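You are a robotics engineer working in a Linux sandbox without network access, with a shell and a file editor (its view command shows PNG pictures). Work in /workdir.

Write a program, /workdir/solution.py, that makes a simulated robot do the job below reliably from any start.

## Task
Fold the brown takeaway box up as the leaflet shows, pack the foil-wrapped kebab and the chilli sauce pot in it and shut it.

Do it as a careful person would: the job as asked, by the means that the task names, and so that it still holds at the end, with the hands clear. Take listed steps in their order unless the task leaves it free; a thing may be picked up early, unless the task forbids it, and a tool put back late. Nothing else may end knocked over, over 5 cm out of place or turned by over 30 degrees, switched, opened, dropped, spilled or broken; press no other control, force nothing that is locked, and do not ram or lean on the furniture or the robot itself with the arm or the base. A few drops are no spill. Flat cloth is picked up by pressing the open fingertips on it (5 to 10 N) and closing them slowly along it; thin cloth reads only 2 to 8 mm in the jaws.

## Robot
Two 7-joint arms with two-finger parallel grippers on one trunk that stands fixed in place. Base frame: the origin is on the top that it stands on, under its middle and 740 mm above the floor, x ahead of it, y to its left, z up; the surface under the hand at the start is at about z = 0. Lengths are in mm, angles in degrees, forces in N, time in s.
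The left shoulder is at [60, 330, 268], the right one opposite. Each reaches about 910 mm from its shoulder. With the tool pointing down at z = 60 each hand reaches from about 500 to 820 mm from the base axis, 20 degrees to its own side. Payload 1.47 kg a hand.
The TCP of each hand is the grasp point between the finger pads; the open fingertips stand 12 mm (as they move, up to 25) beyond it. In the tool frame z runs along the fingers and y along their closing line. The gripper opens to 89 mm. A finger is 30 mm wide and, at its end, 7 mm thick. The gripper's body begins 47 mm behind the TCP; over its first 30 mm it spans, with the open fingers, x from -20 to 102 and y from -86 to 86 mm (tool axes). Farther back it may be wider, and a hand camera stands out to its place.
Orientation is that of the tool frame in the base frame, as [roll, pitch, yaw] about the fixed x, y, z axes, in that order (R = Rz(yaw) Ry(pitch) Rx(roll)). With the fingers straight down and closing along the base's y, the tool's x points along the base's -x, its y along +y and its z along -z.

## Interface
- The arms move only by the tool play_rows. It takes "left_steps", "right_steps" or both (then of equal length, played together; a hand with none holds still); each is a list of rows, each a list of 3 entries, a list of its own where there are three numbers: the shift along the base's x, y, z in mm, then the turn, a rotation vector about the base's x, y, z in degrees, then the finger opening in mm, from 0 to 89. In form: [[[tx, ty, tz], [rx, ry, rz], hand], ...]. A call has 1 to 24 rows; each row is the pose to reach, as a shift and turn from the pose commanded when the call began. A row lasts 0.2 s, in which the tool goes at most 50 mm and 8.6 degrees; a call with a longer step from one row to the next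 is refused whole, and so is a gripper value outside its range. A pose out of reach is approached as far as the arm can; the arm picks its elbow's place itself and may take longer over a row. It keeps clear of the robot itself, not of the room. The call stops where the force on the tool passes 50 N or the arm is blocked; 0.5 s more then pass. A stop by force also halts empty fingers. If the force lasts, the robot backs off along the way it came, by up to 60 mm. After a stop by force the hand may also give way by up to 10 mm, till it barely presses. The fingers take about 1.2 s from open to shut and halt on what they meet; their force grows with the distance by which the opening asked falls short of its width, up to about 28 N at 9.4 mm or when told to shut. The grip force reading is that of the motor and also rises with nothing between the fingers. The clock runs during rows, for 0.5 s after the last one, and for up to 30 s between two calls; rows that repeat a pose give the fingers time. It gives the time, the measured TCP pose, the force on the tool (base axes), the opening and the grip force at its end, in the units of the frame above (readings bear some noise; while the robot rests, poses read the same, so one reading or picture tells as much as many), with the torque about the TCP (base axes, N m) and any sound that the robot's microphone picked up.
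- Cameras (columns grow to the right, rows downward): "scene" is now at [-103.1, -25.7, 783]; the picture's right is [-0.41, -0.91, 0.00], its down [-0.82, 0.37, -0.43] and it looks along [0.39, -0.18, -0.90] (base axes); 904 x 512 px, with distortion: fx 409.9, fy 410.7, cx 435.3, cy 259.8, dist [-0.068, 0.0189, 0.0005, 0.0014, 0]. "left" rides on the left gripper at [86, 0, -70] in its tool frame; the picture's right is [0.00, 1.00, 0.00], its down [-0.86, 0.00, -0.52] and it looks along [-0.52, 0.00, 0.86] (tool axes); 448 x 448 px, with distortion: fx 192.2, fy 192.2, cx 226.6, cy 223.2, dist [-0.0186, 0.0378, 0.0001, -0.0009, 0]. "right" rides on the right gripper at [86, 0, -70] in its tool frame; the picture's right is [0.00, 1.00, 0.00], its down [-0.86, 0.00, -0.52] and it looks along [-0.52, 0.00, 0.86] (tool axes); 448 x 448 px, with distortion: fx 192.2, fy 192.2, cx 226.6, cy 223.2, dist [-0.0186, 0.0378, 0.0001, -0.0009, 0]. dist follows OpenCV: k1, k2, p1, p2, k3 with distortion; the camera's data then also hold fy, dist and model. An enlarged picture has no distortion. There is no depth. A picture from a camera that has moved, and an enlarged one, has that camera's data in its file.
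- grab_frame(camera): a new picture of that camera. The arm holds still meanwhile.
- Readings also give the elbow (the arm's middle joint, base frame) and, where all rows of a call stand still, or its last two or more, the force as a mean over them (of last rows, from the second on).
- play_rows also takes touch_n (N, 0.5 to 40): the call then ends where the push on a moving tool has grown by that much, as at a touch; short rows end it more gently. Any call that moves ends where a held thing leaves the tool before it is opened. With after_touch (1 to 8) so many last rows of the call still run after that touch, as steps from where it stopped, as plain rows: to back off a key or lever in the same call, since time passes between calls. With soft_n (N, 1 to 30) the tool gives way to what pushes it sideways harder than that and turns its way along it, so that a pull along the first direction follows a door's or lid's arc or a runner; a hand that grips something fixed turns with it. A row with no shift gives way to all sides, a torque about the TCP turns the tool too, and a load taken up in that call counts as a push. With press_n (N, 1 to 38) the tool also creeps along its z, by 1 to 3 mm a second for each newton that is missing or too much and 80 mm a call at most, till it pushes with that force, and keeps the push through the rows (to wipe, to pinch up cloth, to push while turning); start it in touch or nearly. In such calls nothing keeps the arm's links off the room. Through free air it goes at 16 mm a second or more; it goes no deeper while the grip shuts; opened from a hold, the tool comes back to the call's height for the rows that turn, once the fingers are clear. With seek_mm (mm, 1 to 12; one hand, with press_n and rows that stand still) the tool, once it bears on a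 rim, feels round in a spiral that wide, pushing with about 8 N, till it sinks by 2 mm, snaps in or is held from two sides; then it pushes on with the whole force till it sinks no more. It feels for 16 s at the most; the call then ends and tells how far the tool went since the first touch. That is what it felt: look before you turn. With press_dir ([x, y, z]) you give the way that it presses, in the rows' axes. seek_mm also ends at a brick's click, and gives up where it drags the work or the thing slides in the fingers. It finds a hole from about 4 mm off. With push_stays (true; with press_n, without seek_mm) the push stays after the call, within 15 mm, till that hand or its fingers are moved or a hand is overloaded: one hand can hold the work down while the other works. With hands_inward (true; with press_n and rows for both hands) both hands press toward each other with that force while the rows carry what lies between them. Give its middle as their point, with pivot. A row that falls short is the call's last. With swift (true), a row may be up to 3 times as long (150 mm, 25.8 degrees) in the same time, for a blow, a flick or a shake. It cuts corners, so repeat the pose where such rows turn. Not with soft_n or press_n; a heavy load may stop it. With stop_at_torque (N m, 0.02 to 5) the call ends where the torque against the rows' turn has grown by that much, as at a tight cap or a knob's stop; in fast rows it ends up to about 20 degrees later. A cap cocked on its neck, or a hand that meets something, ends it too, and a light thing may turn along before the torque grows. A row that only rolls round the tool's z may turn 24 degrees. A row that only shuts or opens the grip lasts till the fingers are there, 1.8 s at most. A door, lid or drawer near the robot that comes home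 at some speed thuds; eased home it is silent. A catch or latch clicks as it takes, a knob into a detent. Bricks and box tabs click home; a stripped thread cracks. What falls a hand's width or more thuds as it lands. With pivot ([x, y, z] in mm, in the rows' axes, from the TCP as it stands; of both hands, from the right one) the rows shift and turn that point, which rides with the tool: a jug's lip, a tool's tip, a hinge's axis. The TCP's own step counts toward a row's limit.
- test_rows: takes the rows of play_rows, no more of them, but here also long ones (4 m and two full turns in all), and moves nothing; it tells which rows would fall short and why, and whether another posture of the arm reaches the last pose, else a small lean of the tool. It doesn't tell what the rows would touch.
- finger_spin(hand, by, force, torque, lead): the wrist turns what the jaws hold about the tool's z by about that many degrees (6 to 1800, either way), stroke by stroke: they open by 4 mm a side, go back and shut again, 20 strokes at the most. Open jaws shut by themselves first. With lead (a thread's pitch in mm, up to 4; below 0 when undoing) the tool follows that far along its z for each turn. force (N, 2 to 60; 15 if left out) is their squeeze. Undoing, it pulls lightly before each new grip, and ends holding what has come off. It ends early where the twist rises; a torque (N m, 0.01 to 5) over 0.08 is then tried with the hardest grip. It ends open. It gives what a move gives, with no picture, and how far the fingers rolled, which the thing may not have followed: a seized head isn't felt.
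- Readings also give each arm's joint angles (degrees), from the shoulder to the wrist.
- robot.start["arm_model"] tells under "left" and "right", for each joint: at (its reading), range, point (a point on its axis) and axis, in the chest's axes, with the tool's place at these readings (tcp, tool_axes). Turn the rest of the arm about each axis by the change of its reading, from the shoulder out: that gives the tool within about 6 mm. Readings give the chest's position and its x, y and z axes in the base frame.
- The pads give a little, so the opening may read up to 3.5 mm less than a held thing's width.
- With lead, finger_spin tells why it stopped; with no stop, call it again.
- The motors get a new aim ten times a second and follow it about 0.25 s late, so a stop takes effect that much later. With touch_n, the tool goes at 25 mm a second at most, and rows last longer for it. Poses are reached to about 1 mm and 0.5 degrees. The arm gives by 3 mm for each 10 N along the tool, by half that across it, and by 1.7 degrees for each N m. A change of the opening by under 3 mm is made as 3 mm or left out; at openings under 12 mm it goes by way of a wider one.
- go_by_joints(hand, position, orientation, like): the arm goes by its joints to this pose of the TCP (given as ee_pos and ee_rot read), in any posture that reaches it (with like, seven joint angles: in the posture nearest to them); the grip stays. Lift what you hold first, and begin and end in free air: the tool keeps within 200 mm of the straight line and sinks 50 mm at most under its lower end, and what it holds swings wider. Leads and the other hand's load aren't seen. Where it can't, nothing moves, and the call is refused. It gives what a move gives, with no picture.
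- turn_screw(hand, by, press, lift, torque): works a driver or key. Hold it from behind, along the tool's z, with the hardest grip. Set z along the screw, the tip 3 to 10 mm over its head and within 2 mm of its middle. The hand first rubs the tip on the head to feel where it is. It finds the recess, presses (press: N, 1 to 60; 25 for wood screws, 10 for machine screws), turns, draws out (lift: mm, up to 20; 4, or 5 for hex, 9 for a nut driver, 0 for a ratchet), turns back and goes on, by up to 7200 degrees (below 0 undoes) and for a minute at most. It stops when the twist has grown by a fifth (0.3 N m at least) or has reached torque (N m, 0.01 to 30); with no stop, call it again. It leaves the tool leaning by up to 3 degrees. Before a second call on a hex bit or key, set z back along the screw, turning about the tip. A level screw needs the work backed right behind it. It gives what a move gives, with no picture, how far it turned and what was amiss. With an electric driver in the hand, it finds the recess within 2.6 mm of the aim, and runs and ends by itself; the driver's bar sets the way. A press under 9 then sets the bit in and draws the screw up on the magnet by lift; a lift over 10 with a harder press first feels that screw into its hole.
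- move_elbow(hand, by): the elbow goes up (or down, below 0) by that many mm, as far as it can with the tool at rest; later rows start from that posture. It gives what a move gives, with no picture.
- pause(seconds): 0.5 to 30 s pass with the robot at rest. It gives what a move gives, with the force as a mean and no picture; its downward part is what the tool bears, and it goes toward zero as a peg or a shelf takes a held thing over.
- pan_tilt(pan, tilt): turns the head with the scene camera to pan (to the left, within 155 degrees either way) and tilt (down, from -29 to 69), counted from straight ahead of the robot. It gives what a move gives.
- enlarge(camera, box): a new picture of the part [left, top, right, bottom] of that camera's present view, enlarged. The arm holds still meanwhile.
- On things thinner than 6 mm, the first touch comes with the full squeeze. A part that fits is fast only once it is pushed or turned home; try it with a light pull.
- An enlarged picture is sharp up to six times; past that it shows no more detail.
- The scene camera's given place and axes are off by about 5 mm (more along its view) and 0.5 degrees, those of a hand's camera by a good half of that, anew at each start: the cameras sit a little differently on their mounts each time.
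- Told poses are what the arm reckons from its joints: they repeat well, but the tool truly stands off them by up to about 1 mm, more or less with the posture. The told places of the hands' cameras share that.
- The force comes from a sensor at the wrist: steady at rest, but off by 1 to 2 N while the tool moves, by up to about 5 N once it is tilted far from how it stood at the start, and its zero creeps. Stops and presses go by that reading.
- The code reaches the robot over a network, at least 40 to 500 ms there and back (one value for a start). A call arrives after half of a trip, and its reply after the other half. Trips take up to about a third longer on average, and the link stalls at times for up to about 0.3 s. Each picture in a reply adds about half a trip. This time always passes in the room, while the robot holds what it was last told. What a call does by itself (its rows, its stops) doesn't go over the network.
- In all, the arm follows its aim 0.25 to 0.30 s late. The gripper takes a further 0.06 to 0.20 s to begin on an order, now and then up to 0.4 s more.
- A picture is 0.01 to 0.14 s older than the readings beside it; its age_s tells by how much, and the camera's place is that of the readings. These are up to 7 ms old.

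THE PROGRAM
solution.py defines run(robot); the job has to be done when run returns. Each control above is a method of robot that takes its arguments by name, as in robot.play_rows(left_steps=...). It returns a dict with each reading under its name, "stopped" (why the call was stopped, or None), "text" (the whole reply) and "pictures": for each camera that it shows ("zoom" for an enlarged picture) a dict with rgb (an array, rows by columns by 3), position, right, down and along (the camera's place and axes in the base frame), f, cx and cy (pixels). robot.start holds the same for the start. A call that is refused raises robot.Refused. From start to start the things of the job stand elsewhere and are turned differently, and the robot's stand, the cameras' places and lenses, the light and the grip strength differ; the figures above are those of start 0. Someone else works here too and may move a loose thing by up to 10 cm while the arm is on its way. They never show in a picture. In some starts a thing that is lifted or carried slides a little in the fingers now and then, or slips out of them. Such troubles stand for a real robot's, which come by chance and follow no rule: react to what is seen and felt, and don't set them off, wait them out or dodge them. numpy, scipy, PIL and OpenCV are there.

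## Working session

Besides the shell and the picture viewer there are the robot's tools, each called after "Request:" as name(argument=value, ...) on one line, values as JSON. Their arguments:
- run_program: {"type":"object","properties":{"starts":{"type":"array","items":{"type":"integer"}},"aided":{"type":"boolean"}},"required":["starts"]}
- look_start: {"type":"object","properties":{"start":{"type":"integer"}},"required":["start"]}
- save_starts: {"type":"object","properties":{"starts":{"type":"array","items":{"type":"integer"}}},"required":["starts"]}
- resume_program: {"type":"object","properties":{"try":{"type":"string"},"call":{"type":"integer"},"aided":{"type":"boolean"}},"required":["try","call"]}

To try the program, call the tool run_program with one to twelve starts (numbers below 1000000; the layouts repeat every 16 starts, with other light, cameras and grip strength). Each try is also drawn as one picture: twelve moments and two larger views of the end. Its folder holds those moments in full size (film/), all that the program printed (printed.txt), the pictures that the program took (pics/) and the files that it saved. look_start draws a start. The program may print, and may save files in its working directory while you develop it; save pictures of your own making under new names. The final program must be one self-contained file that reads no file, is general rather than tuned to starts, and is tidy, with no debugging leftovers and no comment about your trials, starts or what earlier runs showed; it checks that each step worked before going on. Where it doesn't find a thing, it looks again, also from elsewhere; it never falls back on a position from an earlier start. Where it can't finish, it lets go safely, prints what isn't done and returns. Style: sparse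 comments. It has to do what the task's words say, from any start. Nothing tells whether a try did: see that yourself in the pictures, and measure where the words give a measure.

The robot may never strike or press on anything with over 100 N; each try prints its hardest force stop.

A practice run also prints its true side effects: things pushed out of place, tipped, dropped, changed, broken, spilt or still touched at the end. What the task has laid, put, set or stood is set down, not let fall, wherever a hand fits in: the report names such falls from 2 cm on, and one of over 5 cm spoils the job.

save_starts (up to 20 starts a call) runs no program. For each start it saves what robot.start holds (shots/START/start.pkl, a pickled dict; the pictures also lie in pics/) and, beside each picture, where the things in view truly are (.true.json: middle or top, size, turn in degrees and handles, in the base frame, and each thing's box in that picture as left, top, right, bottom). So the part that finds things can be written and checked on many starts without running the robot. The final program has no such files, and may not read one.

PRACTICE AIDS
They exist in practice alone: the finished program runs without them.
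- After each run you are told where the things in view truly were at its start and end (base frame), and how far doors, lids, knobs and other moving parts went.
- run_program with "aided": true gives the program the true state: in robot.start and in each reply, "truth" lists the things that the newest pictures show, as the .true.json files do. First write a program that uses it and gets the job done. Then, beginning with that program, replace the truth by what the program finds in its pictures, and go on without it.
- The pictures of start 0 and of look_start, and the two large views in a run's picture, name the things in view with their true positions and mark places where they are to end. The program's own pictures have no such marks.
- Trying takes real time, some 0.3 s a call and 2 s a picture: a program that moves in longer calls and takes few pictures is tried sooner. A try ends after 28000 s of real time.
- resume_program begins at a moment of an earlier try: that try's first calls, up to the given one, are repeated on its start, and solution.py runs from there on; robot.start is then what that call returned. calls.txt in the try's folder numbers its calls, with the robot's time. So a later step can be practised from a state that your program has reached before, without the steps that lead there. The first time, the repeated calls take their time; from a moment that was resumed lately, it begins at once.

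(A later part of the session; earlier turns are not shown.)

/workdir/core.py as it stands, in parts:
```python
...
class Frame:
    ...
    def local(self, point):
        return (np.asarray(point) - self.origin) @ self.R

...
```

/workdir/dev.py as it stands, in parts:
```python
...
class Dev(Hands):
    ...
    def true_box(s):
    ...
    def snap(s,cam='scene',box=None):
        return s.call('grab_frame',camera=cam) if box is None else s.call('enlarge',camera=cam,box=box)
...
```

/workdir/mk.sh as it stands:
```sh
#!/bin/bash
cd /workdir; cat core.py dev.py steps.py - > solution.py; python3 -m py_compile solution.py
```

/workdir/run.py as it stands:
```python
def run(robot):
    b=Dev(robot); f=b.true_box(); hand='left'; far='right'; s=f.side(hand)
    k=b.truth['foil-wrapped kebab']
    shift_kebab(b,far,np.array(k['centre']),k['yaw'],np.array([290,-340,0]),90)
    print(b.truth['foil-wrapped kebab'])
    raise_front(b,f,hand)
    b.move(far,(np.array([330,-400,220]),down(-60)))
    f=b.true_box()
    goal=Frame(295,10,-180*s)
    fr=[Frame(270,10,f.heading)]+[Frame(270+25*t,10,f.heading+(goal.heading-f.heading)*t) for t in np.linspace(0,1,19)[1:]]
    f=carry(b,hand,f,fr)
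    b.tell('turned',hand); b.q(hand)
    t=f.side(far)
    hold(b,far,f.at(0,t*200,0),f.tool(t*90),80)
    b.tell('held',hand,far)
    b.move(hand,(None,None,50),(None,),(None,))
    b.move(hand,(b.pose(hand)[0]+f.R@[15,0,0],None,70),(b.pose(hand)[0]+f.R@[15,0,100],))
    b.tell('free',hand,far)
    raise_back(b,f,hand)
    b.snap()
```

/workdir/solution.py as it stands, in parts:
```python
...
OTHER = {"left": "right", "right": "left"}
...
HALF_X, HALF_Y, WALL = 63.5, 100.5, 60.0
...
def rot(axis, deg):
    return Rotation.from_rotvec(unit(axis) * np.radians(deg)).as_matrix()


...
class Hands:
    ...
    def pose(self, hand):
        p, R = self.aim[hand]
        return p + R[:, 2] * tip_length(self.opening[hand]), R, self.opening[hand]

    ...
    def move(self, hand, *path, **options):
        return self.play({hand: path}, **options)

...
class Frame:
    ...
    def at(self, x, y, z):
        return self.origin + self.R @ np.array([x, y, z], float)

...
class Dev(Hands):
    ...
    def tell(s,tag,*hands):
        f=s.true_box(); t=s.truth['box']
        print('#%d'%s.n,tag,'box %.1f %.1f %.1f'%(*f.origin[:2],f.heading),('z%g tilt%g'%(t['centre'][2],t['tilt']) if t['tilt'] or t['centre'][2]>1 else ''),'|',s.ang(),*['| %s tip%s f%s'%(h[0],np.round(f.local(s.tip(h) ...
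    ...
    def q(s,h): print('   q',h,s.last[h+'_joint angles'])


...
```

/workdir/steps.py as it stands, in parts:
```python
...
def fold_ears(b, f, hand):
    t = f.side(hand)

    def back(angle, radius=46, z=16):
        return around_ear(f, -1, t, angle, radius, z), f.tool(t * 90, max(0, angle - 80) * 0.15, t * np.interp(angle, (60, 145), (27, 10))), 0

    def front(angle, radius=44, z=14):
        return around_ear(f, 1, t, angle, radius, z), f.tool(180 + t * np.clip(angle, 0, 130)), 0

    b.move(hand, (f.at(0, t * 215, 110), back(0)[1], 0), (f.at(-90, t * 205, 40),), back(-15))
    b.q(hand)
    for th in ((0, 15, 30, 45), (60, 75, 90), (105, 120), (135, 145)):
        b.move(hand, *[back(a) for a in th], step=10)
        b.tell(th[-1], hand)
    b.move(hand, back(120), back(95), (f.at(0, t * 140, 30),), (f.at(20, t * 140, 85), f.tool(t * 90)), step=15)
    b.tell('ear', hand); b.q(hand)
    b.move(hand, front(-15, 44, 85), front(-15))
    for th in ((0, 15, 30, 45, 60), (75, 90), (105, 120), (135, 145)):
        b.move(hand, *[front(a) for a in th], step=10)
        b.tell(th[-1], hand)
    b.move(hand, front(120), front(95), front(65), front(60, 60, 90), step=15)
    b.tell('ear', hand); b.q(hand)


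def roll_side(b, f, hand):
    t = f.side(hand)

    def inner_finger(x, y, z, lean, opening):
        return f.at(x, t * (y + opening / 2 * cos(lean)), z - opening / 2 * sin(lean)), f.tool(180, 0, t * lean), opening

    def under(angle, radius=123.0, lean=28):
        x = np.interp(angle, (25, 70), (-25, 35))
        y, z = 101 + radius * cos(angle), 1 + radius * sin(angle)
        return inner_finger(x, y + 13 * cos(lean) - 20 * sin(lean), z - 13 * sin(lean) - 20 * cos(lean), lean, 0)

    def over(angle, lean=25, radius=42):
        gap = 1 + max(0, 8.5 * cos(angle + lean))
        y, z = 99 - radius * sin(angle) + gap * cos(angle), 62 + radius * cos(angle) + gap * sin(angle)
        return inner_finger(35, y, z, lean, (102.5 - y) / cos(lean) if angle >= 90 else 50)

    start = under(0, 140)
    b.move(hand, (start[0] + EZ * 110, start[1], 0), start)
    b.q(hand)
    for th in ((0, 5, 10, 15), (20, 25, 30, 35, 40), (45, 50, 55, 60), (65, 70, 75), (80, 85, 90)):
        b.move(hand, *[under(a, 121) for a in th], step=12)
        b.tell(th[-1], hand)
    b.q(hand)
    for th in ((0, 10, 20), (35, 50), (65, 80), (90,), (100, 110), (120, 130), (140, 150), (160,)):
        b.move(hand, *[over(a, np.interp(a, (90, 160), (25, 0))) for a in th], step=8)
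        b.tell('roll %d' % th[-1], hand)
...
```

Request:
resume_program(try="027_start1", call=97, aided=true)

```text
start 1: the program ran to its end; ended at 244 s after 19 calls; force stops 0; side effects: tk box front is still touched; picture: runs/029_start1/film.png
truly, at the start (base frame, mm): brown takeaway box middle [207.0, 136.0, 1.0], turned 91.0 degrees; foil-wrapped kebab middle [280.0, -190.0, 15.0], turned 116.0 degrees; brown takeaway box inside top [203.0, 136.0, 2.0], turned 91.0 degrees; chilli sauce pot middle [213.0, 473.0, 14.0], turned -95.0 degrees; pickle pot middle [85.0, 490.0, 14.0], turned 90.0 degrees; brown takeaway box left front ear middle [302.0, 12.0, 1.0], turned to -0.0 degrees (shut 90.0, open 0.0); brown takeaway box front wall middle [300.0, 139.0, 1.0], turned to 0.0 degrees (shut 90.0, open 0.0); brown takeaway box left outer wall middle [210.0, 6.0, 1.0], turned to 0.0 degrees (shut 90.0, open 0.0); brown takeaway box left wall top middle [211.0, -27.0, 1.0], turned to 0.0 degrees (shut 90.0, open 0.0); garlic sauce pot middle [285.0, 490.0, 14.0], turned 90.0 degrees; brown takeaway box left inner wall middle [212.0, -59.0, 1.0], turned to 0.0 degrees (shut 90.0, open 0.0); brown takeaway box right front ear middle [295.0, 266.0, 1.0], turned to -0.0 degrees (shut 90.0, open 0.0); brown takeaway box right outer wall middle [203.0, 267.0, 1.0], turned to 0.0 degrees (shut 90.0, open 0.0); brown takeaway box left back ear middle [118.0, 7.0, 1.0], turned to 0.0 degrees (shut 90.0, open 0.0); brown takeaway box back wall middle [113.0, 134.0, 1.0], turned to -0.0 degrees (shut 90.0, open 0.0); brown takeaway box right wall top middle [203.0, 300.0, 1.0], turned to 0.0 degrees (shut 90.0, open 0.0)
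truly, at the end (base frame, mm): brown takeaway box middle [345.0, -30.0, 1.0], turned -105.0 degrees; foil-wrapped kebab middle [292.0, -340.0, 15.0], turned -90.0 degrees; brown takeaway box inside top [349.0, -31.0, 2.0], turned -105.0 degrees; chilli sauce pot middle [213.0, 473.0, 14.0], turned -95.0 degrees; brown takeaway box right front ear middle [284.0, -122.0, 30.0], turned to 76.7 degrees (shut 90.0, open 0.0); brown takeaway box front wall middle [284.0, -14.0, 31.0], turned to 89.9 degrees (shut 90.0, open 0.0); brown takeaway box left front ear middle [337.0, 80.0, 30.0], turned to 77.7 degrees (shut 90.0, open 0.0); brown takeaway box right outer wall middle [312.0, -157.0, 1.0], turned to 0.3 degrees (shut 90.0, open 0.0); brown takeaway box left back ear middle [418.0, 62.0, 37.0], turned to 70.8 degrees (shut 90.0, open 0.0); brown takeaway box right back ear middle [363.0, -146.0, 37.0], turned to 71.7 degrees (shut 90.0, open 0.0); brown takeaway box left outer wall middle [378.0, 97.0, 1.0], turned to -0.0 degrees (shut 90.0, open 0.0); brown takeaway box right wall top middle [303.0, -188.0, 1.0], turned to -0.1 degrees (shut 90.0, open 0.0); brown takeaway box left lid wing middle [474.0, 55.0, 119.0], turned to 0.1 degrees (shut 90.0, open 0.0); brown takeaway box left wall top middle [387.0, 128.0, 2.0], turned to 17.5 degrees (shut 90.0, open 0.0); brown takeaway box left inner wall middle [394.0, 157.0, 11.0], turned to -1.2 degrees (shut 90.0, open 0.0); brown takeaway box back wall middle [416.0, -49.0, 30.0], turned to 71.2 degrees (shut 90.0, open 0.0)
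truly, parts that move: brown takeaway box left front ear turns from 90 (shut) to 0 (open) degrees: -0 at the start, -0 to 90.5 on the way, 77.7 at the end; brown takeaway box front wall turns from 90 (shut) to 0 (open) degrees: 0 at the start, 0 to 89.9 on the way, 89.9 at the end; brown takeaway box left outer wall turns from 90 (shut) to 0 (open) degrees: 0 at the start, -0.1 to 14.3 on the way, -0 at the end; brown takeaway box left wall top turns from 90 (shut) to 0 (open) degrees: 0 at the start, 0 to 34.2 on the way, 17.5 at the end; brown takeaway box left inner wall turns from 90 (shut) to 0 (open) degrees: 0 at the start, -1.3 to 13.8 on the way, -1.2 at the end; brown takeaway box right front ear turns from 90 (shut) to 0 (open) degrees: -0 at the start, -0 to 76.8 on the way, 76.7 at the end; brown takeaway box right outer wall turns from 90 (shut) to 0 (open) degrees: 0 at the start, 0 to 0.4 on the way, 0.3 at the end; brown takeaway box left back ear turns from 90 (shut) to 0 (open) degrees: 0 at the start, 0 to 71 on the way, 70.8 at the end
   q left [17.6, 19.2, -10.1, 137.6, 52.5, 40.7, -53.1]
#3 15 box 345.6 -30.4 -195.2  | back=72 front=90 Lbackear=71 Lfrontear=78 Linner=7 Louter=9 Lwalltop=7 | l tip[-23.2, -220.3, 8.0] f[-0.5, -1.3, -0.2]
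#4 40 box 345.6 -29.8 -194.6 z2 tilt0 | back=72 front=89 Lbackear=71 Lfrontear=78 Linner=14 Louter=14 Lwalltop=34 | l tip[-5.4, -195.2, 54.0] f[-1.2, -1.1, -0.2]
#5 60 box 345.2 -29.8 -194.8  | back=71 front=90 Lbackear=71 Lfrontear=78 Lwalltop=18 | l tip[22.0, -163.4, 81.3] f[-0.7, -0.3, 0.1]
#6 75 box 345.2 -29.8 -194.8  | back=71 front=90 Lbackear=71 Lfrontear=78 Lwalltop=18 | l tip[35.2, -134.5, 94.1] f[-0.6, -0.4, 0.1]
#7 90 box 345.0 -29.8 -194.9  | back=71 front=90 Lbackear=71 Lfrontear=78 Lwalltop=18 | l tip[34.8, -102.9, 98.4] f[-0.6, -0.4, 0.1]
   q left [28.9, -11.2, 0.2, 151.8, 43.9, 41.5, -20.3]
#8 roll 20 box 345.0 -29.8 -194.9  | back=71 front=90 Lbackear=71 Lfrontear=78 Lwalltop=18 | l tip[34.6, -113.9, 92.8] f[-0.7, -0.5, 0.2]
#9 roll 50 box 345.0 -29.8 -194.9  | back=71 front=90 Lbackear=71 Lfrontear=78 Lwalltop=18 | l tip[34.6, -90.8, 80.7] f[-0.6, -0.4, 0.3]
#10 roll 80 box 345.0 -29.8 -194.9  | back=71 front=90 Lbackear=71 Lfrontear=84 Lwalltop=18 | l tip[35.1, -80.4, 58.8] f[-0.6, -0.1, 0.1]
#11 roll 90 box 345.0 -29.8 -194.9  | back=71 front=90 Lbackear=71 Lfrontear=84 Lwalltop=18 | l tip[35.1, -79.9, 51.9] f[-0.6, -0.4, 0.2]
#12 roll 110 box 345.0 -29.8 -194.9  | back=71 front=90 Lbackear=71 Lfrontear=85 Lwalltop=18 | l tip[35.2, -80.7, 41.2] f[-0.4, -0.5, 0.1]
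#13 roll 130 box 345.0 -29.8 -194.9  | back=71 front=90 Lbackear=71 Lfrontear=85 Lwalltop=18 | l tip[34.5, -84.8, 31.8] f[-0.2, -0.1, 0.2]
#14 roll 150 box 345.0 -29.8 -194.9  | back=71 front=90 Lbackear=71 Lfrontear=87 Lwalltop=18 | l tip[35.0, -89.6, 24.7] f[-0.3, -0.2, 0.3]
#15 roll 160 box 345.0 -29.8 -194.9  | back=71 front=90 Lbackear=71 Lfrontear=87 Lwalltop=18 | l tip[35.0, -92.6, 22.2] f[-0.3, -0.2, 0.3]
#16 shut box 345.0 -29.8 -194.9  | back=71 front=90 Lbackear=71 Lfrontear=90 Lwalltop=18 | l tip[35.0, -98.2, 21.9] f[-0.2, -0.5, 0.2]
2.0 23.8
#17 open box 345.0 -29.8 -194.9  | back=71 front=90 Lbackear=71 Lfrontear=78 Lwalltop=18 | l tip[34.9, -98.2, 21.0] f[-0.1, -0.2, 0.2]
#18 up box 345.0 -29.8 -194.9  | back=71 front=90 Lbackear=71 Lfrontear=78 Lwalltop=18 | l tip[34.8, -98.8, 101.2] f[-0.3, -0.3, 0.0]
```

```bash
cd /workdir && python3 - <<'EOF'
s=open('steps.py').read()
s=s.replace("x = np.interp(angle, (25, 70), (-25, 35))","x = np.interp(angle, (3, 25), (-25, 35))")
s=s.replace('''    start = under(0, 140)
''','''    tilt_front(b, f, OTHER[hand], 72)
    start = under(0, 140)
''')
s=s.replace('''    b.q(hand)
    for th in ((0, 10, 20), (35, 50)''','''    tilt_front(b, f, OTHER[hand], 90)
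    b.tell('upright', hand); b.q(hand)
    for th in ((0, 10, 20), (35, 50)''')
s=s.replace('''def roll_side(''','''def tilt_front(b, f, hand, angle):
    p, R, _ = b.pose(hand)
    hinge = f.at(HALF_X, 0, 1)
    by = np.degrees(np.arctan2(R[:, 2] @ f.R[:, 0], -R[2, 2])) + 90 - angle
    b.move(hand, *[(hinge + T @ (p - hinge), T @ R) for T in (rot(f.R[:, 1], by * k / 4) for k in range(1, 5))])


def roll_side(''')
open('steps.py','w').write(s)
r=open('solution.py').read(); open('run.py','w').write(r[r.index('def run(robot)'):])
EOF
./mk.sh < run.py
```

```text
(no output)
```

Request:
resume_program(try="027_start1", call=97, aided=true)

```text
start 1: the program ran to its end; ended at 252 s after 21 calls; force stops 0; side effects: tk box front is still touched; tk box left inner is still touched; picture: runs/030_start1/film.png
truly, at the start (base frame, mm): brown takeaway box middle [207.0, 136.0, 1.0], turned 91.0 degrees; foil-wrapped kebab middle [280.0, -190.0, 15.0], turned 116.0 degrees; brown takeaway box inside top [203.0, 136.0, 2.0], turned 91.0 degrees; chilli sauce pot middle [213.0, 473.0, 14.0], turned -95.0 degrees; pickle pot middle [85.0, 490.0, 14.0], turned 90.0 degrees; brown takeaway box left front ear middle [302.0, 12.0, 1.0], turned to -0.0 degrees (shut 90.0, open 0.0); brown takeaway box front wall middle [300.0, 139.0, 1.0], turned to 0.0 degrees (shut 90.0, open 0.0); brown takeaway box left outer wall middle [210.0, 6.0, 1.0], turned to 0.0 degrees (shut 90.0, open 0.0); brown takeaway box left wall top middle [211.0, -27.0, 1.0], turned to 0.0 degrees (shut 90.0, open 0.0); garlic sauce pot middle [285.0, 490.0, 14.0], turned 90.0 degrees; brown takeaway box left inner wall middle [212.0, -59.0, 1.0], turned to 0.0 degrees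 (shut 90.0, open 0.0); brown takeaway box right front ear middle [295.0, 266.0, 1.0], turned to -0.0 degrees (shut 90.0, open 0.0); brown takeaway box right outer wall middle [203.0, 267.0, 1.0], turned to 0.0 degrees (shut 90.0, open 0.0); brown takeaway box left back ear middle [118.0, 7.0, 1.0], turned to 0.0 degrees (shut 90.0, open 0.0); brown takeaway box back wall middle [113.0, 134.0, 1.0], turned to -0.0 degrees (shut 90.0, open 0.0); brown takeaway box right wall top middle [203.0, 300.0, 1.0], turned to 0.0 degrees (shut 90.0, open 0.0)
truly, at the end (base frame, mm): brown takeaway box middle [345.0, -30.0, 1.0], turned -105.0 degrees; foil-wrapped kebab middle [292.0, -340.0, 15.0], turned -90.0 degrees; brown takeaway box inside top [348.0, -31.0, 2.0], turned -105.0 degrees; chilli sauce pot middle [213.0, 473.0, 14.0], turned -95.0 degrees; brown takeaway box right front ear middle [283.0, -122.0, 30.0], turned to 76.7 degrees (shut 90.0, open 0.0); brown takeaway box left inner wall middle [377.0, 94.0, 80.0], turned to 40.7 degrees (shut 90.0, open 0.0); brown takeaway box front wall middle [283.0, -14.0, 31.0], turned to 89.9 degrees (shut 90.0, open 0.0); brown takeaway box left front ear middle [336.0, 75.0, 30.0], turned to 87.8 degrees (shut 90.0, open 0.0); brown takeaway box left outer wall middle [375.0, 85.0, 25.0], turned to 52.2 degrees (shut 90.0, open 0.0); brown takeaway box right outer wall middle [311.0, -157.0, 1.0], turned to 0.3 degrees (shut 90.0, open 0.0); brown takeaway box left back ear middle [416.0, 61.0, 36.0], turned to 75.0 degrees (shut 90.0, open 0.0); brown takeaway box right back ear middle [362.0, -146.0, 36.0], turned to 71.6 degrees (shut 90.0, open 0.0); brown takeaway box right wall top middle [303.0, -188.0, 1.0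], turned to -0.1 degrees (shut 90.0, open 0.0); brown takeaway box left lid wing middle [471.0, 56.0, 120.0], turned to 0.1 degrees (shut 90.0, open 0.0); brown takeaway box back wall middle [415.0, -48.0, 30.0], turned to 72.7 degrees (shut 90.0, open 0.0); brown takeaway box right inner wall middle [295.0, -219.0, 2.0], turned to 0.1 degrees (shut 90.0, open 0.0)
truly, parts that move: brown takeaway box left front ear turns from 90 (shut) to 0 (open) degrees: -0 at the start, -0 to 137.6 on the way, 87.8 at the end; brown takeaway box front wall turns from 90 (shut) to 0 (open) degrees: 0 at the start, 0 to 90 on the way, 89.9 at the end; brown takeaway box left outer wall turns from 90 (shut) to 0 (open) degrees: 0 at the start, 0 to 91.2 on the way, 52.2 at the end; brown takeaway box left wall top turns from 90 (shut) to 0 (open) degrees: 0 at the start, 0 to 34.8 on the way, 19.6 at the end; brown takeaway box left inner wall turns from 90 (shut) to 0 (open) degrees: 0 at the start, 0 to 77.6 on the way, 40.7 at the end; brown takeaway box right front ear turns from 90 (shut) to 0 (open) degrees: -0 at the start, -0 to 76.8 on the way, 76.7 at the end; brown takeaway box right outer wall turns from 90 (shut) to 0 (open) degrees: 0 at the start, 0 to 0.4 on the way, 0.3 at the end; brown takeaway box left back ear turns from 90 (shut) to 0 (open) degrees: 0 at the start, 0 to 108.5 on the way, 75 at the end
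72 Lbackear=71 Lfrontear=77 Linner=10 Louter=30 Lwalltop=10 | l tip[34.3, -195.7, 54.1] f[-0.9, -1.2, 0.0]
#6 60 box 344.8 -30.1 -194.9  | front=72 Lbackear=72 Lfrontear=77 Linner=8 Louter=52 Lwalltop=9 | l tip[34.6, -163.9, 81.3] f[-0.5, -0.9, -0.1]
#7 75 box 344.6 -29.5 -194.7  | front=72 Lbackear=80 Lfrontear=82 Linner=7 Louter=70 Lwalltop=8 | l tip[34.4, -134.0, 93.5] f[-0.9, -1.0, 0.1]
#8 90 box 344.8 -29.8 -194.8  | front=72 Lbackear=89 Lfrontear=89 Linner=6 Louter=88 Lwalltop=6 | l tip[34.3, -102.8, 98.2] f[-0.7, -0.8, 0.3]
#9 upright box 344.8 -29.6 -195.0  | back=66 front=90 Lbackear=89 Lfrontear=90 Linner=4 Louter=89 Lwalltop=4 | l tip[34.7, -103.0, 97.7] f[-0.4, -0.8, 0.3]
   q left [27.8, -11.2, 1.2, 151.9, 44.4, 41.4, -20.8]
#10 roll 20 box 344.8 -30.2 -194.8  | back=66 front=90 Lbackear=92 Lfrontear=90 Linner=9 Louter=90 Lwalltop=10 | l tip[34.7, -113.8, 92.8] f[-0.8, -1.2, 0.2]
#11 roll 50 box 344.2 -30.4 -195.0  | back=66 front=90 Lbackear=98 Lfrontear=90 Linner=14 Louter=90 Lwalltop=35 | l tip[34.4, -92.7, 80.9] f[-0.9, -1.5, 0.9]
#12 roll 80 box 344.8 -30.6 -195.0  | back=67 front=90 Lbackear=101 Lfrontear=92 Linner=56 Louter=90 Lwalltop=22 | l tip[34.7, -80.8, 62.4] f[1.3, -1.9, 8.0]
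#13 roll 90 box 345.0 -30.6 -195.0  | back=68 front=90 Lbackear=102 Lfrontear=107 Linner=67 Louter=91 Lwalltop=14 | l tip[34.6, -78.9, 59.6] f[4.2, -0.9, 16.1]
#14 roll 110 box 345.4 -30.6 -195.2  | back=68 front=90 Lbackear=102 Lfrontear=115 Linner=78 Louter=91 Lwalltop=6 | l tip[34.5, -75.8, 57.8] f[12.8, 1.8, 35.6]
#15 roll 130 box 344.6 -31.4 -195.2  | back=69 front=90 Lbackear=103 Lfrontear=90 Linner=61 Louter=90 Lwalltop=21 | l tip[33.2, -86.8, 35.9] f[-1.1, -4.8, 9.5]
#16 roll 150 box 344.6 -32.0 -195.3  | back=69 front=90 Lbackear=102 Lfrontear=112 Linner=75 Louter=91 Lwalltop=9 | l tip[33.6, -91.5, 33.9] f[2.9, -6.6, 18.7]
#17 roll 160 box 344.6 -32.0 -195.3  | back=70 front=90 Lbackear=104 Lfrontear=138 Linner=73 Louter=91 Lwalltop=13 | l tip[33.4, -91.9, 33.9] f[7.3, -6.5, 27.1]
#18 shut box 345.0 -32.0 -195.5  | back=70 front=90 Lbackear=104 Lfrontear=102 Linner=76 Louter=91 Lwalltop=12 | l tip[33.3, -93.2, 34.1] f[5.8, 3.2, 25.5]
34.1 17.2
#19 open box 345.2 -31.8 -195.2  | back=73 front=90 Lbackear=108 Lfrontear=116 Linner=72 Louter=91 Lwalltop=20 | l tip[32.3, -96.9, 29.1] f[0.5, -1.2, 15.5]
#20 up box 344.6 -29.8 -194.6  | back=73 front=90 Lbackear=75 Lfrontear=88 Linner=41 Louter=52 Lwalltop=20 | l tip[34.5, -98.5, 102.0] f[-0.4, -0.2, 0.4]
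```

```bash
cd /workdir && cat >> dev.py <<'EOF'
    def zoom(s,P,r=110,cam='scene'):
        c=s.snap(cam)['pictures'][cam]; d=np.asarray(P)-np.array(c['position']); z=d@c['along']
        u=c['cx']+c['f']*(d@c['right'])/z; v=c['cy']+c['f']*(d@c['down'])/z; k=c['f']*r/z
        H,W=c['rgb'].shape[:2]
        return s.snap(cam,[int(max(0,u-k)),int(max(0,v-k)),int(min(W,u+k)),int(min(H,v+k))])
EOF
./mk.sh <<'EOF'
def run(robot):
    b=Dev(robot); f=b.true_box()
    b.tell('now','left','right'); print(b.last['left_grip_width'])
    b.zoom(f.at(0,-80,50)); b.snap('left'); b.snap('right')
    for n,t in b.truth.items():
        if 'pivot' in t and 'left' in n: print(n,np.round(f.local(t['pivot']),1),np.round(f.local(t['centre']),1),t['now'],np.round(np.array(t['axis'])@f.R,2))
EOF
```

```text
(no output)
```

Request:
resume_program(try="030_start1", call=110, aided=true)

```text
start 1: the program ran to its end; ended at 237 s after 4 calls; force stops 0; side effects: tk box front is still touched; tk box left inner is still touched; picture: runs/031_start1/film.png
truly, at the start (base frame, mm): brown takeaway box middle [207.0, 136.0, 1.0], turned 91.0 degrees; foil-wrapped kebab middle [280.0, -190.0, 15.0], turned 116.0 degrees; brown takeaway box inside top [203.0, 136.0, 2.0], turned 91.0 degrees; chilli sauce pot middle [213.0, 473.0, 14.0], turned -95.0 degrees; pickle pot middle [85.0, 490.0, 14.0], turned 90.0 degrees; brown takeaway box left front ear middle [302.0, 12.0, 1.0], turned to -0.0 degrees (shut 90.0, open 0.0); brown takeaway box front wall middle [300.0, 139.0, 1.0], turned to 0.0 degrees (shut 90.0, open 0.0); brown takeaway box left outer wall middle [210.0, 6.0, 1.0], turned to 0.0 degrees (shut 90.0, open 0.0); brown takeaway box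 left wall top middle [211.0, -27.0, 1.0], turned to 0.0 degrees (shut 90.0, open 0.0); garlic sauce pot middle [285.0, 490.0, 14.0], turned 90.0 degrees; brown takeaway box left inner wall middle [212.0, -59.0, 1.0], turned to 0.0 degrees (shut 90.0, open 0.0); brown takeaway box right front ear middle [295.0, 266.0, 1.0], turned to -0.0 degrees (shut 90.0, open 0.0); brown takeaway box right outer wall middle [203.0, 267.0, 1.0], turned to 0.0 degrees (shut 90.0, open 0.0); brown takeaway box left back ear middle [118.0, 7.0, 1.0], turned to 0.0 degrees (shut 90.0, open 0.0); brown takeaway box back wall middle [113.0, 134.0, 1.0], turned to -0.0 degrees (shut 90.0, open 0.0); brown takeaway box right wall top middle [203.0, 300.0, 1.0], turned to 0.0 degrees (shut 90.0, open 0.0)
truly, at the end (base frame, mm): brown takeaway box middle [345.0, -31.0, 1.0], turned -105.0 degrees; foil-wrapped kebab middle [292.0, -340.0, 15.0], turned -90.0 degrees; brown takeaway box inside top [349.0, -32.0, 2.0], turned -105.0 degrees; chilli sauce pot middle [213.0, 473.0, 14.0], turned -95.0 degrees; brown takeaway box left wall top middle [371.0, 65.0, 63.0], turned to 14.5 degrees (shut 90.0, open 0.0); brown takeaway box left inner wall middle [363.0, 36.0, 69.0], turned to 67.3 degrees (shut 90.0, open 0.0); brown takeaway box left front ear middle [333.0, 66.0, 30.0], turned to 106.8 degrees (shut 90.0, open 0.0); brown takeaway box right front ear middle [283.0, -123.0, 30.0], turned to 76.7 degrees (shut 90.0, open 0.0); brown takeaway box left outer wall middle [371.0, 66.0, 31.0], turned to 90.8 degrees (shut 90.0, open 0.0); brown takeaway box front wall middle [284.0, -14.0, 31.0], turned to 89.8 degrees (shut 90.0, open 0.0); brown takeaway box left back ear middle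 [416.0, 46.0, 38.0], turned to 102.3 degrees (shut 90.0, open 0.0); brown takeaway box right outer wall middle [311.0, -157.0, 1.0], turned to 0.3 degrees (shut 90.0, open 0.0); brown takeaway box right back ear middle [365.0, -147.0, 38.0], turned to 71.6 degrees (shut 90.0, open 0.0); brown takeaway box right wall top middle [303.0, -188.0, 1.0], turned to -0.1 degrees (shut 90.0, open 0.0); brown takeaway box back wall middle [417.0, -50.0, 29.0], turned to 67.9 degrees (shut 90.0, open 0.0); brown takeaway box left lid wing middle [481.0, 52.0, 117.0], turned to 0.1 degrees (shut 90.0, open 0.0)
truly, parts that move: brown takeaway box left front ear turns from 90 (shut) to 0 (open) degrees: -0 at the start, -0 to 106.8 on the way, 106.8 at the end; brown takeaway box front wall turns from 90 (shut) to 0 (open) degrees: 0 at the start, 0 to 90 on the way, 89.8 at the end; brown takeaway box left outer wall turns from 90 (shut) to 0 (open) degrees: 0 at the start, 0 to 90.8 on the way, 90.8 at the end; brown takeaway box left wall top turns from 90 (shut) to 0 (open) degrees: 0 at the start, 0 to 34.8 on the way, 14.5 at the end; brown takeaway box left inner wall turns from 90 (shut) to 0 (open) degrees: 0 at the start, 0 to 67.3 on the way, 67.3 at the end; brown takeaway box right front ear turns from 90 (shut) to 0 (open) degrees: -0 at the start, -0 to 76.8 on the way, 76.7 at the end; brown takeaway box right outer wall turns from 90 (shut) to 0 (open) degrees: 0 at the start, 0 to 0.4 on the way, 0.3 at the end; brown takeaway box left back ear turns from 90 (shut) to 0 (open) degrees: 0 at the start, 0 to 102.3 on the way, 102.3 at the end
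#0 now box 345.0 -30.6 -195.0  | back=68 front=90 Lbackear=102 Lfrontear=107 Linner=67 Louter=91 Lwalltop=14 Rbackear=72 Rfrontear=77 | l tip[34.6, -79.1, 59.8] f[4.2, -0.9, 16.1] | r tip[63.9, 61.9, 35.5] f[-0.1, 1.4, 0.0]
51.9
left wall top [  -0.1 -100.    61. ] [ -0.4 -99.1  63. ] 14.4 [-1.  0.  0.]
left inner wall [ -0.4 -99.1  66. ] [ -0.2 -69.   69. ] 67.3 [-1.  0.  0.]
left front ear [ 63.6 -98.5  32. ] [ 36.6 -90.2  30. ] 106.8 [ 0.  0. -1.]
left outer wall [ 1.00e-01 -1.01e+02  1.00e+00] [  -0.1 -100.    31. ] 90.8 [-1.  0.  0.]
left back ear [-75.1 -98.4  29. ] [-48.8 -92.4  38. ] 102.2 [-0.37  0.    0.93]
left lid wing [-108.9  -91.9  114. ] [-110. -115.  117.] 0.1 [-0.37  0.    0.93]
```

```bash
cd /workdir && ls && cat core.py && cat dev.py && cat mk.sh
```

```text
__pycache__
cam.py
core.py
dev.py
kin.py
lib0.py
mk.sh
pics
run.py
runs
shots
solution.py
start0
steps.py
tmp
import numpy as np
import cv2
from scipy.spatial.transform import Rotation

EX, EY, EZ = np.eye(3)
SIDE = {"left": 1, "right": -1}
OTHER = {"left": "right", "right": "left"}
CARD = 1.8
HALF_X, HALF_Y, WALL = 63.5, 100.5, 60.0


def unit(v):
    v = np.asarray(v, float)
    return v / np.linalg.norm(v)


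def sin(deg):
    return np.sin(np.radians(deg))


def cos(deg):
    return np.cos(np.radians(deg))


def rot(axis, deg):
    return Rotation.from_rotvec(unit(axis) * np.radians(deg)).as_matrix()


def rotvec(R):
    return np.degrees(Rotation.from_matrix(R).as_rotvec())


def down(camera_yaw):
    """Tool pointing down, its camera towards the given direction."""
    x = np.array([cos(camera_yaw), sin(camera_yaw), 0.0])
    return np.column_stack([x, np.cross(-EZ, x), -EZ])


def bearing(v):
    return np.degrees(np.arctan2(v[1], v[0]))


def wrap(deg):
    return (deg + 180) % 360 - 180


def split(R):
    """A tool's rotation as a lean (rotation vector) and the direction of its camera."""
    axis = np.cross(-EZ, R[:, 2])
    lean = axis / max(1e-9, np.linalg.norm(axis)) * np.arctan2(np.linalg.norm(axis), -R[2, 2])
    return np.degrees(lean), bearing(Rotation.from_rotvec(-lean).apply(R[:, 0]))


def tip_length(opening):
    """How far the fingertips stand beyond the TCP."""
    return -29.9 + np.sqrt(55.2 ** 2 - (opening / 2 - 9.3) ** 2)


class Failed(Exception):
    pass


class Arm:
    def __init__(self, model, chest):
        self.at = np.array(model["at"])
        self.points = np.array(model["point"]) + chest
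        self.axes = np.array([unit(a) for a in model["axis"]])
        self.tcp = np.array(model["tcp"]) + chest
        self.tool = Rotation.from_matrix(np.array(model["tool_axes"]).T).as_matrix()
        self.shoulder = self.points[0]

    def outward(self, point):
        return bearing(np.asarray(point)[:2] - self.shoulder[:2])

    def forward(self, q):
        R, t, points, axes = np.eye(3), np.zeros(3), [], []
        turns = Rotation.from_rotvec(self.axes * np.radians(q - self.at)[:, None]).as_matrix()
        for point, axis, turn in zip(self.points, self.axes, turns):
            points.append(R @ point + t)
            axes.append(R @ axis)
            t, R = t + R @ (point - turn @ point), R @ turn
        return R @ self.tcp + t, R @ self.tool, np.array(points), np.array(axes)

    def posture(self, p, R):
        """Joint angles for a TCP pose with the elbow straight up."""
        d = p - self.shoulder
        q = np.array([np.degrees(np.arctan2(d[1], d[0])) * np.sign(self.axes[0][2]), 0, 0, 120, 0, 50, 0.0])
        for _ in range(80):
            tcp, tool, points, axes = self.forward(q)
            error = np.r_[(p - tcp) / 300, np.radians(rotvec(R @ tool.T)), -np.radians(q[2])]
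            J = np.vstack([np.cross(axes, tcp - points).T / 300, axes.T, np.eye(7)[2]])
            step = np.linalg.solve(J.T @ J + 1e-4 * np.eye(7), J.T @ error)
            q += np.degrees(step * min(1, 0.4 / max(1e-9, np.abs(step).max())))
            if np.abs(error).max() < 1e-4:
                break
        q[6] = (q[6] + 180) % 360 - 180
        return q


class Hands:
    """Moves the hands through poses (point between the fingertips, rotation, opening)."""

    def __init__(self, robot):
        self.robot, self.last = robot, robot.start
        chest = np.array(robot.start["chest position"])
        self.arms = {h: Arm(robot.start["arm_model"][h], chest) for h in SIDE}
        self.opening = {h: float(np.clip(round(self.last[h + "_grip_width"]), 0, 89)) for h in SIDE}
        self.aim = {h: self.measured(h) for h in SIDE}

    def call(self, name, **args):
        reply = getattr(self.robot, name)(**args)
        if "left_ee_pos" in reply:
            self.last = reply
        return reply

    def measured(self, hand):
        R = Rotation.from_euler("xyz", self.last[hand + "_ee_rot"], degrees=True).as_matrix()
        return np.array(self.last[hand + "_ee_pos"], float), R

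    def sync(self, hand):
        self.aim[hand] = self.measured(hand)

    def force(self, hand):
        return np.array(self.last[hand + "_contact_force"], float)

    def tip(self, hand):
        p, R = self.measured(hand)
        return p + R[:, 2] * tip_length(self.opening[hand])

    def pose(self, hand):
        p, R = self.aim[hand]
        return p + R[:, 2] * tip_length(self.opening[hand]), R, self.opening[hand]

    def _turn(self, hand, start, end):
        """Lean and camera direction at the start, and their change by the way that the wrist can go."""
        (lean0, yaw0), (lean1, yaw1) = split(start[1]), split(end[1])
        out0, out1 = (self.arms[hand].outward(pose[0]) for pose in (start, end))
        by = wrap(yaw1 - out1) - wrap(yaw0 - out0) + wrap(out1 - out0)
        if abs(by) > 330:
            by = wrap(by)
        return np.r_[lean0[:2], yaw0], np.r_[(lean1 - lean0)[:2], by]

    def _rows(self, paths, step, turn):
        now = {h: self.pose(h) for h in paths}
        rows = {h: [] for h in paths}
        for i in range(max(map(len, paths.values()))):
            goal = {}
            for h, path in paths.items():
                given = (*path[min(i, len(path) - 1)], None, None)
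                goal[h] = [old if new is None else new for old, new in zip(now[h], given)]
            shift = {h: np.asarray(goal[h][0], float) - now[h][0] for h in paths}
            turns = {h: self._turn(h, now[h], goal[h]) for h in paths}
            n = max(1, *(int(np.ceil(max(np.linalg.norm(shift[h]) / step,
                                         (np.hypot(*turns[h][1][:2]) + abs(turns[h][1][2])) / turn) - 1e-3))
                         for h in paths))
            for h in paths:
                for k in np.arange(1, n + 1) / n:
                    a, b, yaw = turns[h][0] + k * turns[h][1]
                    R = Rotation.from_rotvec(np.radians([a, b, 0])).as_matrix() @ down(yaw)
                    opening = now[h][2] + k * (goal[h][2] - now[h][2])
                    rows[h].append((now[h][0] + k * shift[h] - R[:, 2] * tip_length(opening), R, opening))
                now[h] = (now[h][0] + shift[h], goal[h][1], goal[h][2])
        return rows

    def play(self, paths, step=30.0, turn=8.0, loaded=False, **options):
        """Plays the paths together. True if a touch that was asked for ended them."""
        rows = self._rows(paths, step, turn)
        while count := len(next(iter(rows.values()))):
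            size = int(np.ceil(count / np.ceil(count / min(24, 170 // turn))))
            steps = {h + "_steps": [[(p - self.aim[h][0]).tolist(), rotvec(R @ self.aim[h][1].T).tolist(), float(g)]
                                    for p, R, g in rows[h][:size]] for h in rows}
            reply = self.call("play_rows", **steps, **options)
            stopped, short = reply["stopped"] or "", "out of reach" in reply["text"]
            for h in rows:
                *self.aim[h], self.opening[h] = rows[h][size - 1]
                if stopped or short or "press_n" in options:
                    self.sync(h)
            if "as was asked" in stopped:
                return True
            if "held thing left" in stopped and not loaded and not short:
                size = int(np.argmin([sum(np.linalg.norm(rows[h][i][0] - self.aim[h][0]) +
                                          5 * np.linalg.norm(rotvec(rows[h][i][1] @ self.aim[h][1].T)) for h in rows)
                                      for i in range(size)]))
            elif stopped or short:
                raise Failed("the arm stopped: " + (stopped or reply["text"].split("out of reach")[1][:160]))
            rows = {h: rows[h][size:] for h in rows}
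        return False

    def move(self, hand, *path, **options):
        return self.play({hand: path}, **options)

    def shift(self, hand, by, **options):
        return self.move(hand, (self.pose(hand)[0] + by,), **options)

    def grip(self, hand, opening):
        p, R = self.aim[hand]
        self.move(hand, (p + R[:, 2] * tip_length(opening), None, opening))

    def swing(self, hand, tip, R):
        """Goes through free air by the joints, into the upright posture."""
        p = np.asarray(tip, float) - R[:, 2] * tip_length(self.opening[hand])
        reply = self.call("go_by_joints", hand=hand, position=p.tolist(),
                          orientation=Rotation.from_matrix(R).as_euler("xyz", degrees=True).tolist(),
                          like=self.arms[hand].posture(p, R).tolist())
        self.sync(hand)
        if reply["stopped"]:
            raise Failed("the arm stopped: " + reply["stopped"])

    def press(self, hand, newtons, direction=-EZ, stays=False, **extra):
        if stays:
            extra["push_stays"] = True
        self.move(hand, *[(None,)] * 4, press_n=newtons, press_dir=unit(direction).tolist(), **extra)

    def touch(self, hand, by, newtons=1.5, step=1.5):
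        return self.shift(hand, by, touch_n=newtons, step=step)

    def leave(self, hand, by):
        """Backs out of a contact, after which the aim and the reading agree again."""
        self.shift(hand, by, step=10)
        self.sync(hand)


class Frame:
    """The box's frame: x towards its front wall, y along its length."""

    def __init__(self, x, y, heading):
        self.origin, self.heading, self.R = np.array([x, y, 0.0]), heading, rot(EZ, heading)

    def at(self, x, y, z):
        return self.origin + self.R @ np.array([x, y, z], float)

    def local(self, point):
        return (np.asarray(point) - self.origin) @ self.R

    def side(self, hand):
        """The sign of y on this hand's side of the box."""
        return SIDE[hand] * (1 if cos(self.heading) > 0 else -1)

    def tool(self, camera_yaw, lean_x=0.0, lean_y=0.0):
        """Tool pointing down, with the wrist leaning towards the box's x and y by so many degrees."""
        lean = Rotation.from_rotvec(np.radians([-lean_y, lean_x, 0.0])).as_matrix()
        return self.R @ lean @ down(camera_yaw)

PIV={'front wall':(63.5,0),'back wall':(-63.5,0),'left outer wall':(0,-101),'right outer wall':(0,101)}
class Dev(Hands):
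    def __init__(s,robot):
        super().__init__(robot); s.truth={}; s.note(robot.start); s.n=0; s.skip=()
    def note(s,r):
        if r.get('truth'):
            s.truth={t['name'].replace('brown takeaway box ','').replace('brown takeaway box','box'):t for t in r['truth']}
    def call(s,name,**k):
        r=super().call(name,**k); s.note(r); s.n+=1
        x=[l for l in r['text'].split('\n') if name not in('grab_frame','enlarge') and l and not l.startswith(('left_','right_','left joints','right joints','chest','head pan','time_s')) and 'as was asked' not in l]
        if x: print('   [%d]'%s.n,' | '.join(x)[:200])
        return r
    def true_box(s):
        t=s.truth['box']; a=t['yaw']-90; c=np.array(t['centre'][:2],float)
        L=[(0,0)]; W=[c]
        for n,p in PIV.items():
            if n in s.truth: L.append(p); W.append(s.truth[n]['pivot'][:2])
        L=np.array(L,float); W=np.array(W,float)
        if len(L)>=3:
            l=L-L.mean(0); w=W-W.mean(0); a2=np.degrees(np.arctan2((l[:,0]*w[:,1]-l[:,1]*w[:,0]).sum(),(l*w).sum()))
            a+=np.clip((a2-a+180)%360-180,-.5,.5)
        c=(W-L@rot(EZ,a)[:2,:2].T).mean(0)
        return Frame(*c,a)
    def ang(s,skip=()):
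        return ' '.join('%s=%.0f'%(n.replace('left ','L').replace('right ','R').replace(' wall','').replace(' ',''),t['now']) for n,t in sorted(s.truth.items()) if 'now' in t and abs(t['now'])>1.5 and not any(k in n for k in s.skip))
    def tell(s,tag,*hands):
        f=s.true_box(); t=s.truth['box']
        print('#%d'%s.n,tag,'box %.1f %.1f %.1f'%(*f.origin[:2],f.heading),('z%g tilt%g'%(t['centre'][2],t['tilt']) if t['tilt'] or t['centre'][2]>1 else ''),'|',s.ang(),*['| %s tip%s f%s'%(h[0],np.round(f.local(s.tip(h)),1).tolist(),np.round(s.force(h)@f.R,1).tolist()) for h in hands])
    def snap(s,cam='scene',box=None):
        return s.call('grab_frame',camera=cam) if box is None else s.call('enlarge',camera=cam,box=box)
    def q(s,h): print('   q',h,s.last[h+'_joint angles'])
    def zoom(s,P,r=110,cam='scene'):
        c=s.snap(cam)['pictures'][cam]; d=np.asarray(P)-np.array(c['position']); z=d@c['along']
        u=c['cx']+c['f']*(d@c['right'])/z; v=c['cy']+c['f']*(d@c['down'])/z; k=c['f']*r/z
        H,W=c['rgb'].shape[:2]
        return s.snap(cam,[int(max(0,u-k)),int(max(0,v-k)),int(min(W,u+k)),int(min(H,v+k))])
#!/bin/bash
cd /workdir; cat core.py dev.py steps.py - > solution.py; python3 -m py_compile solution.py
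```

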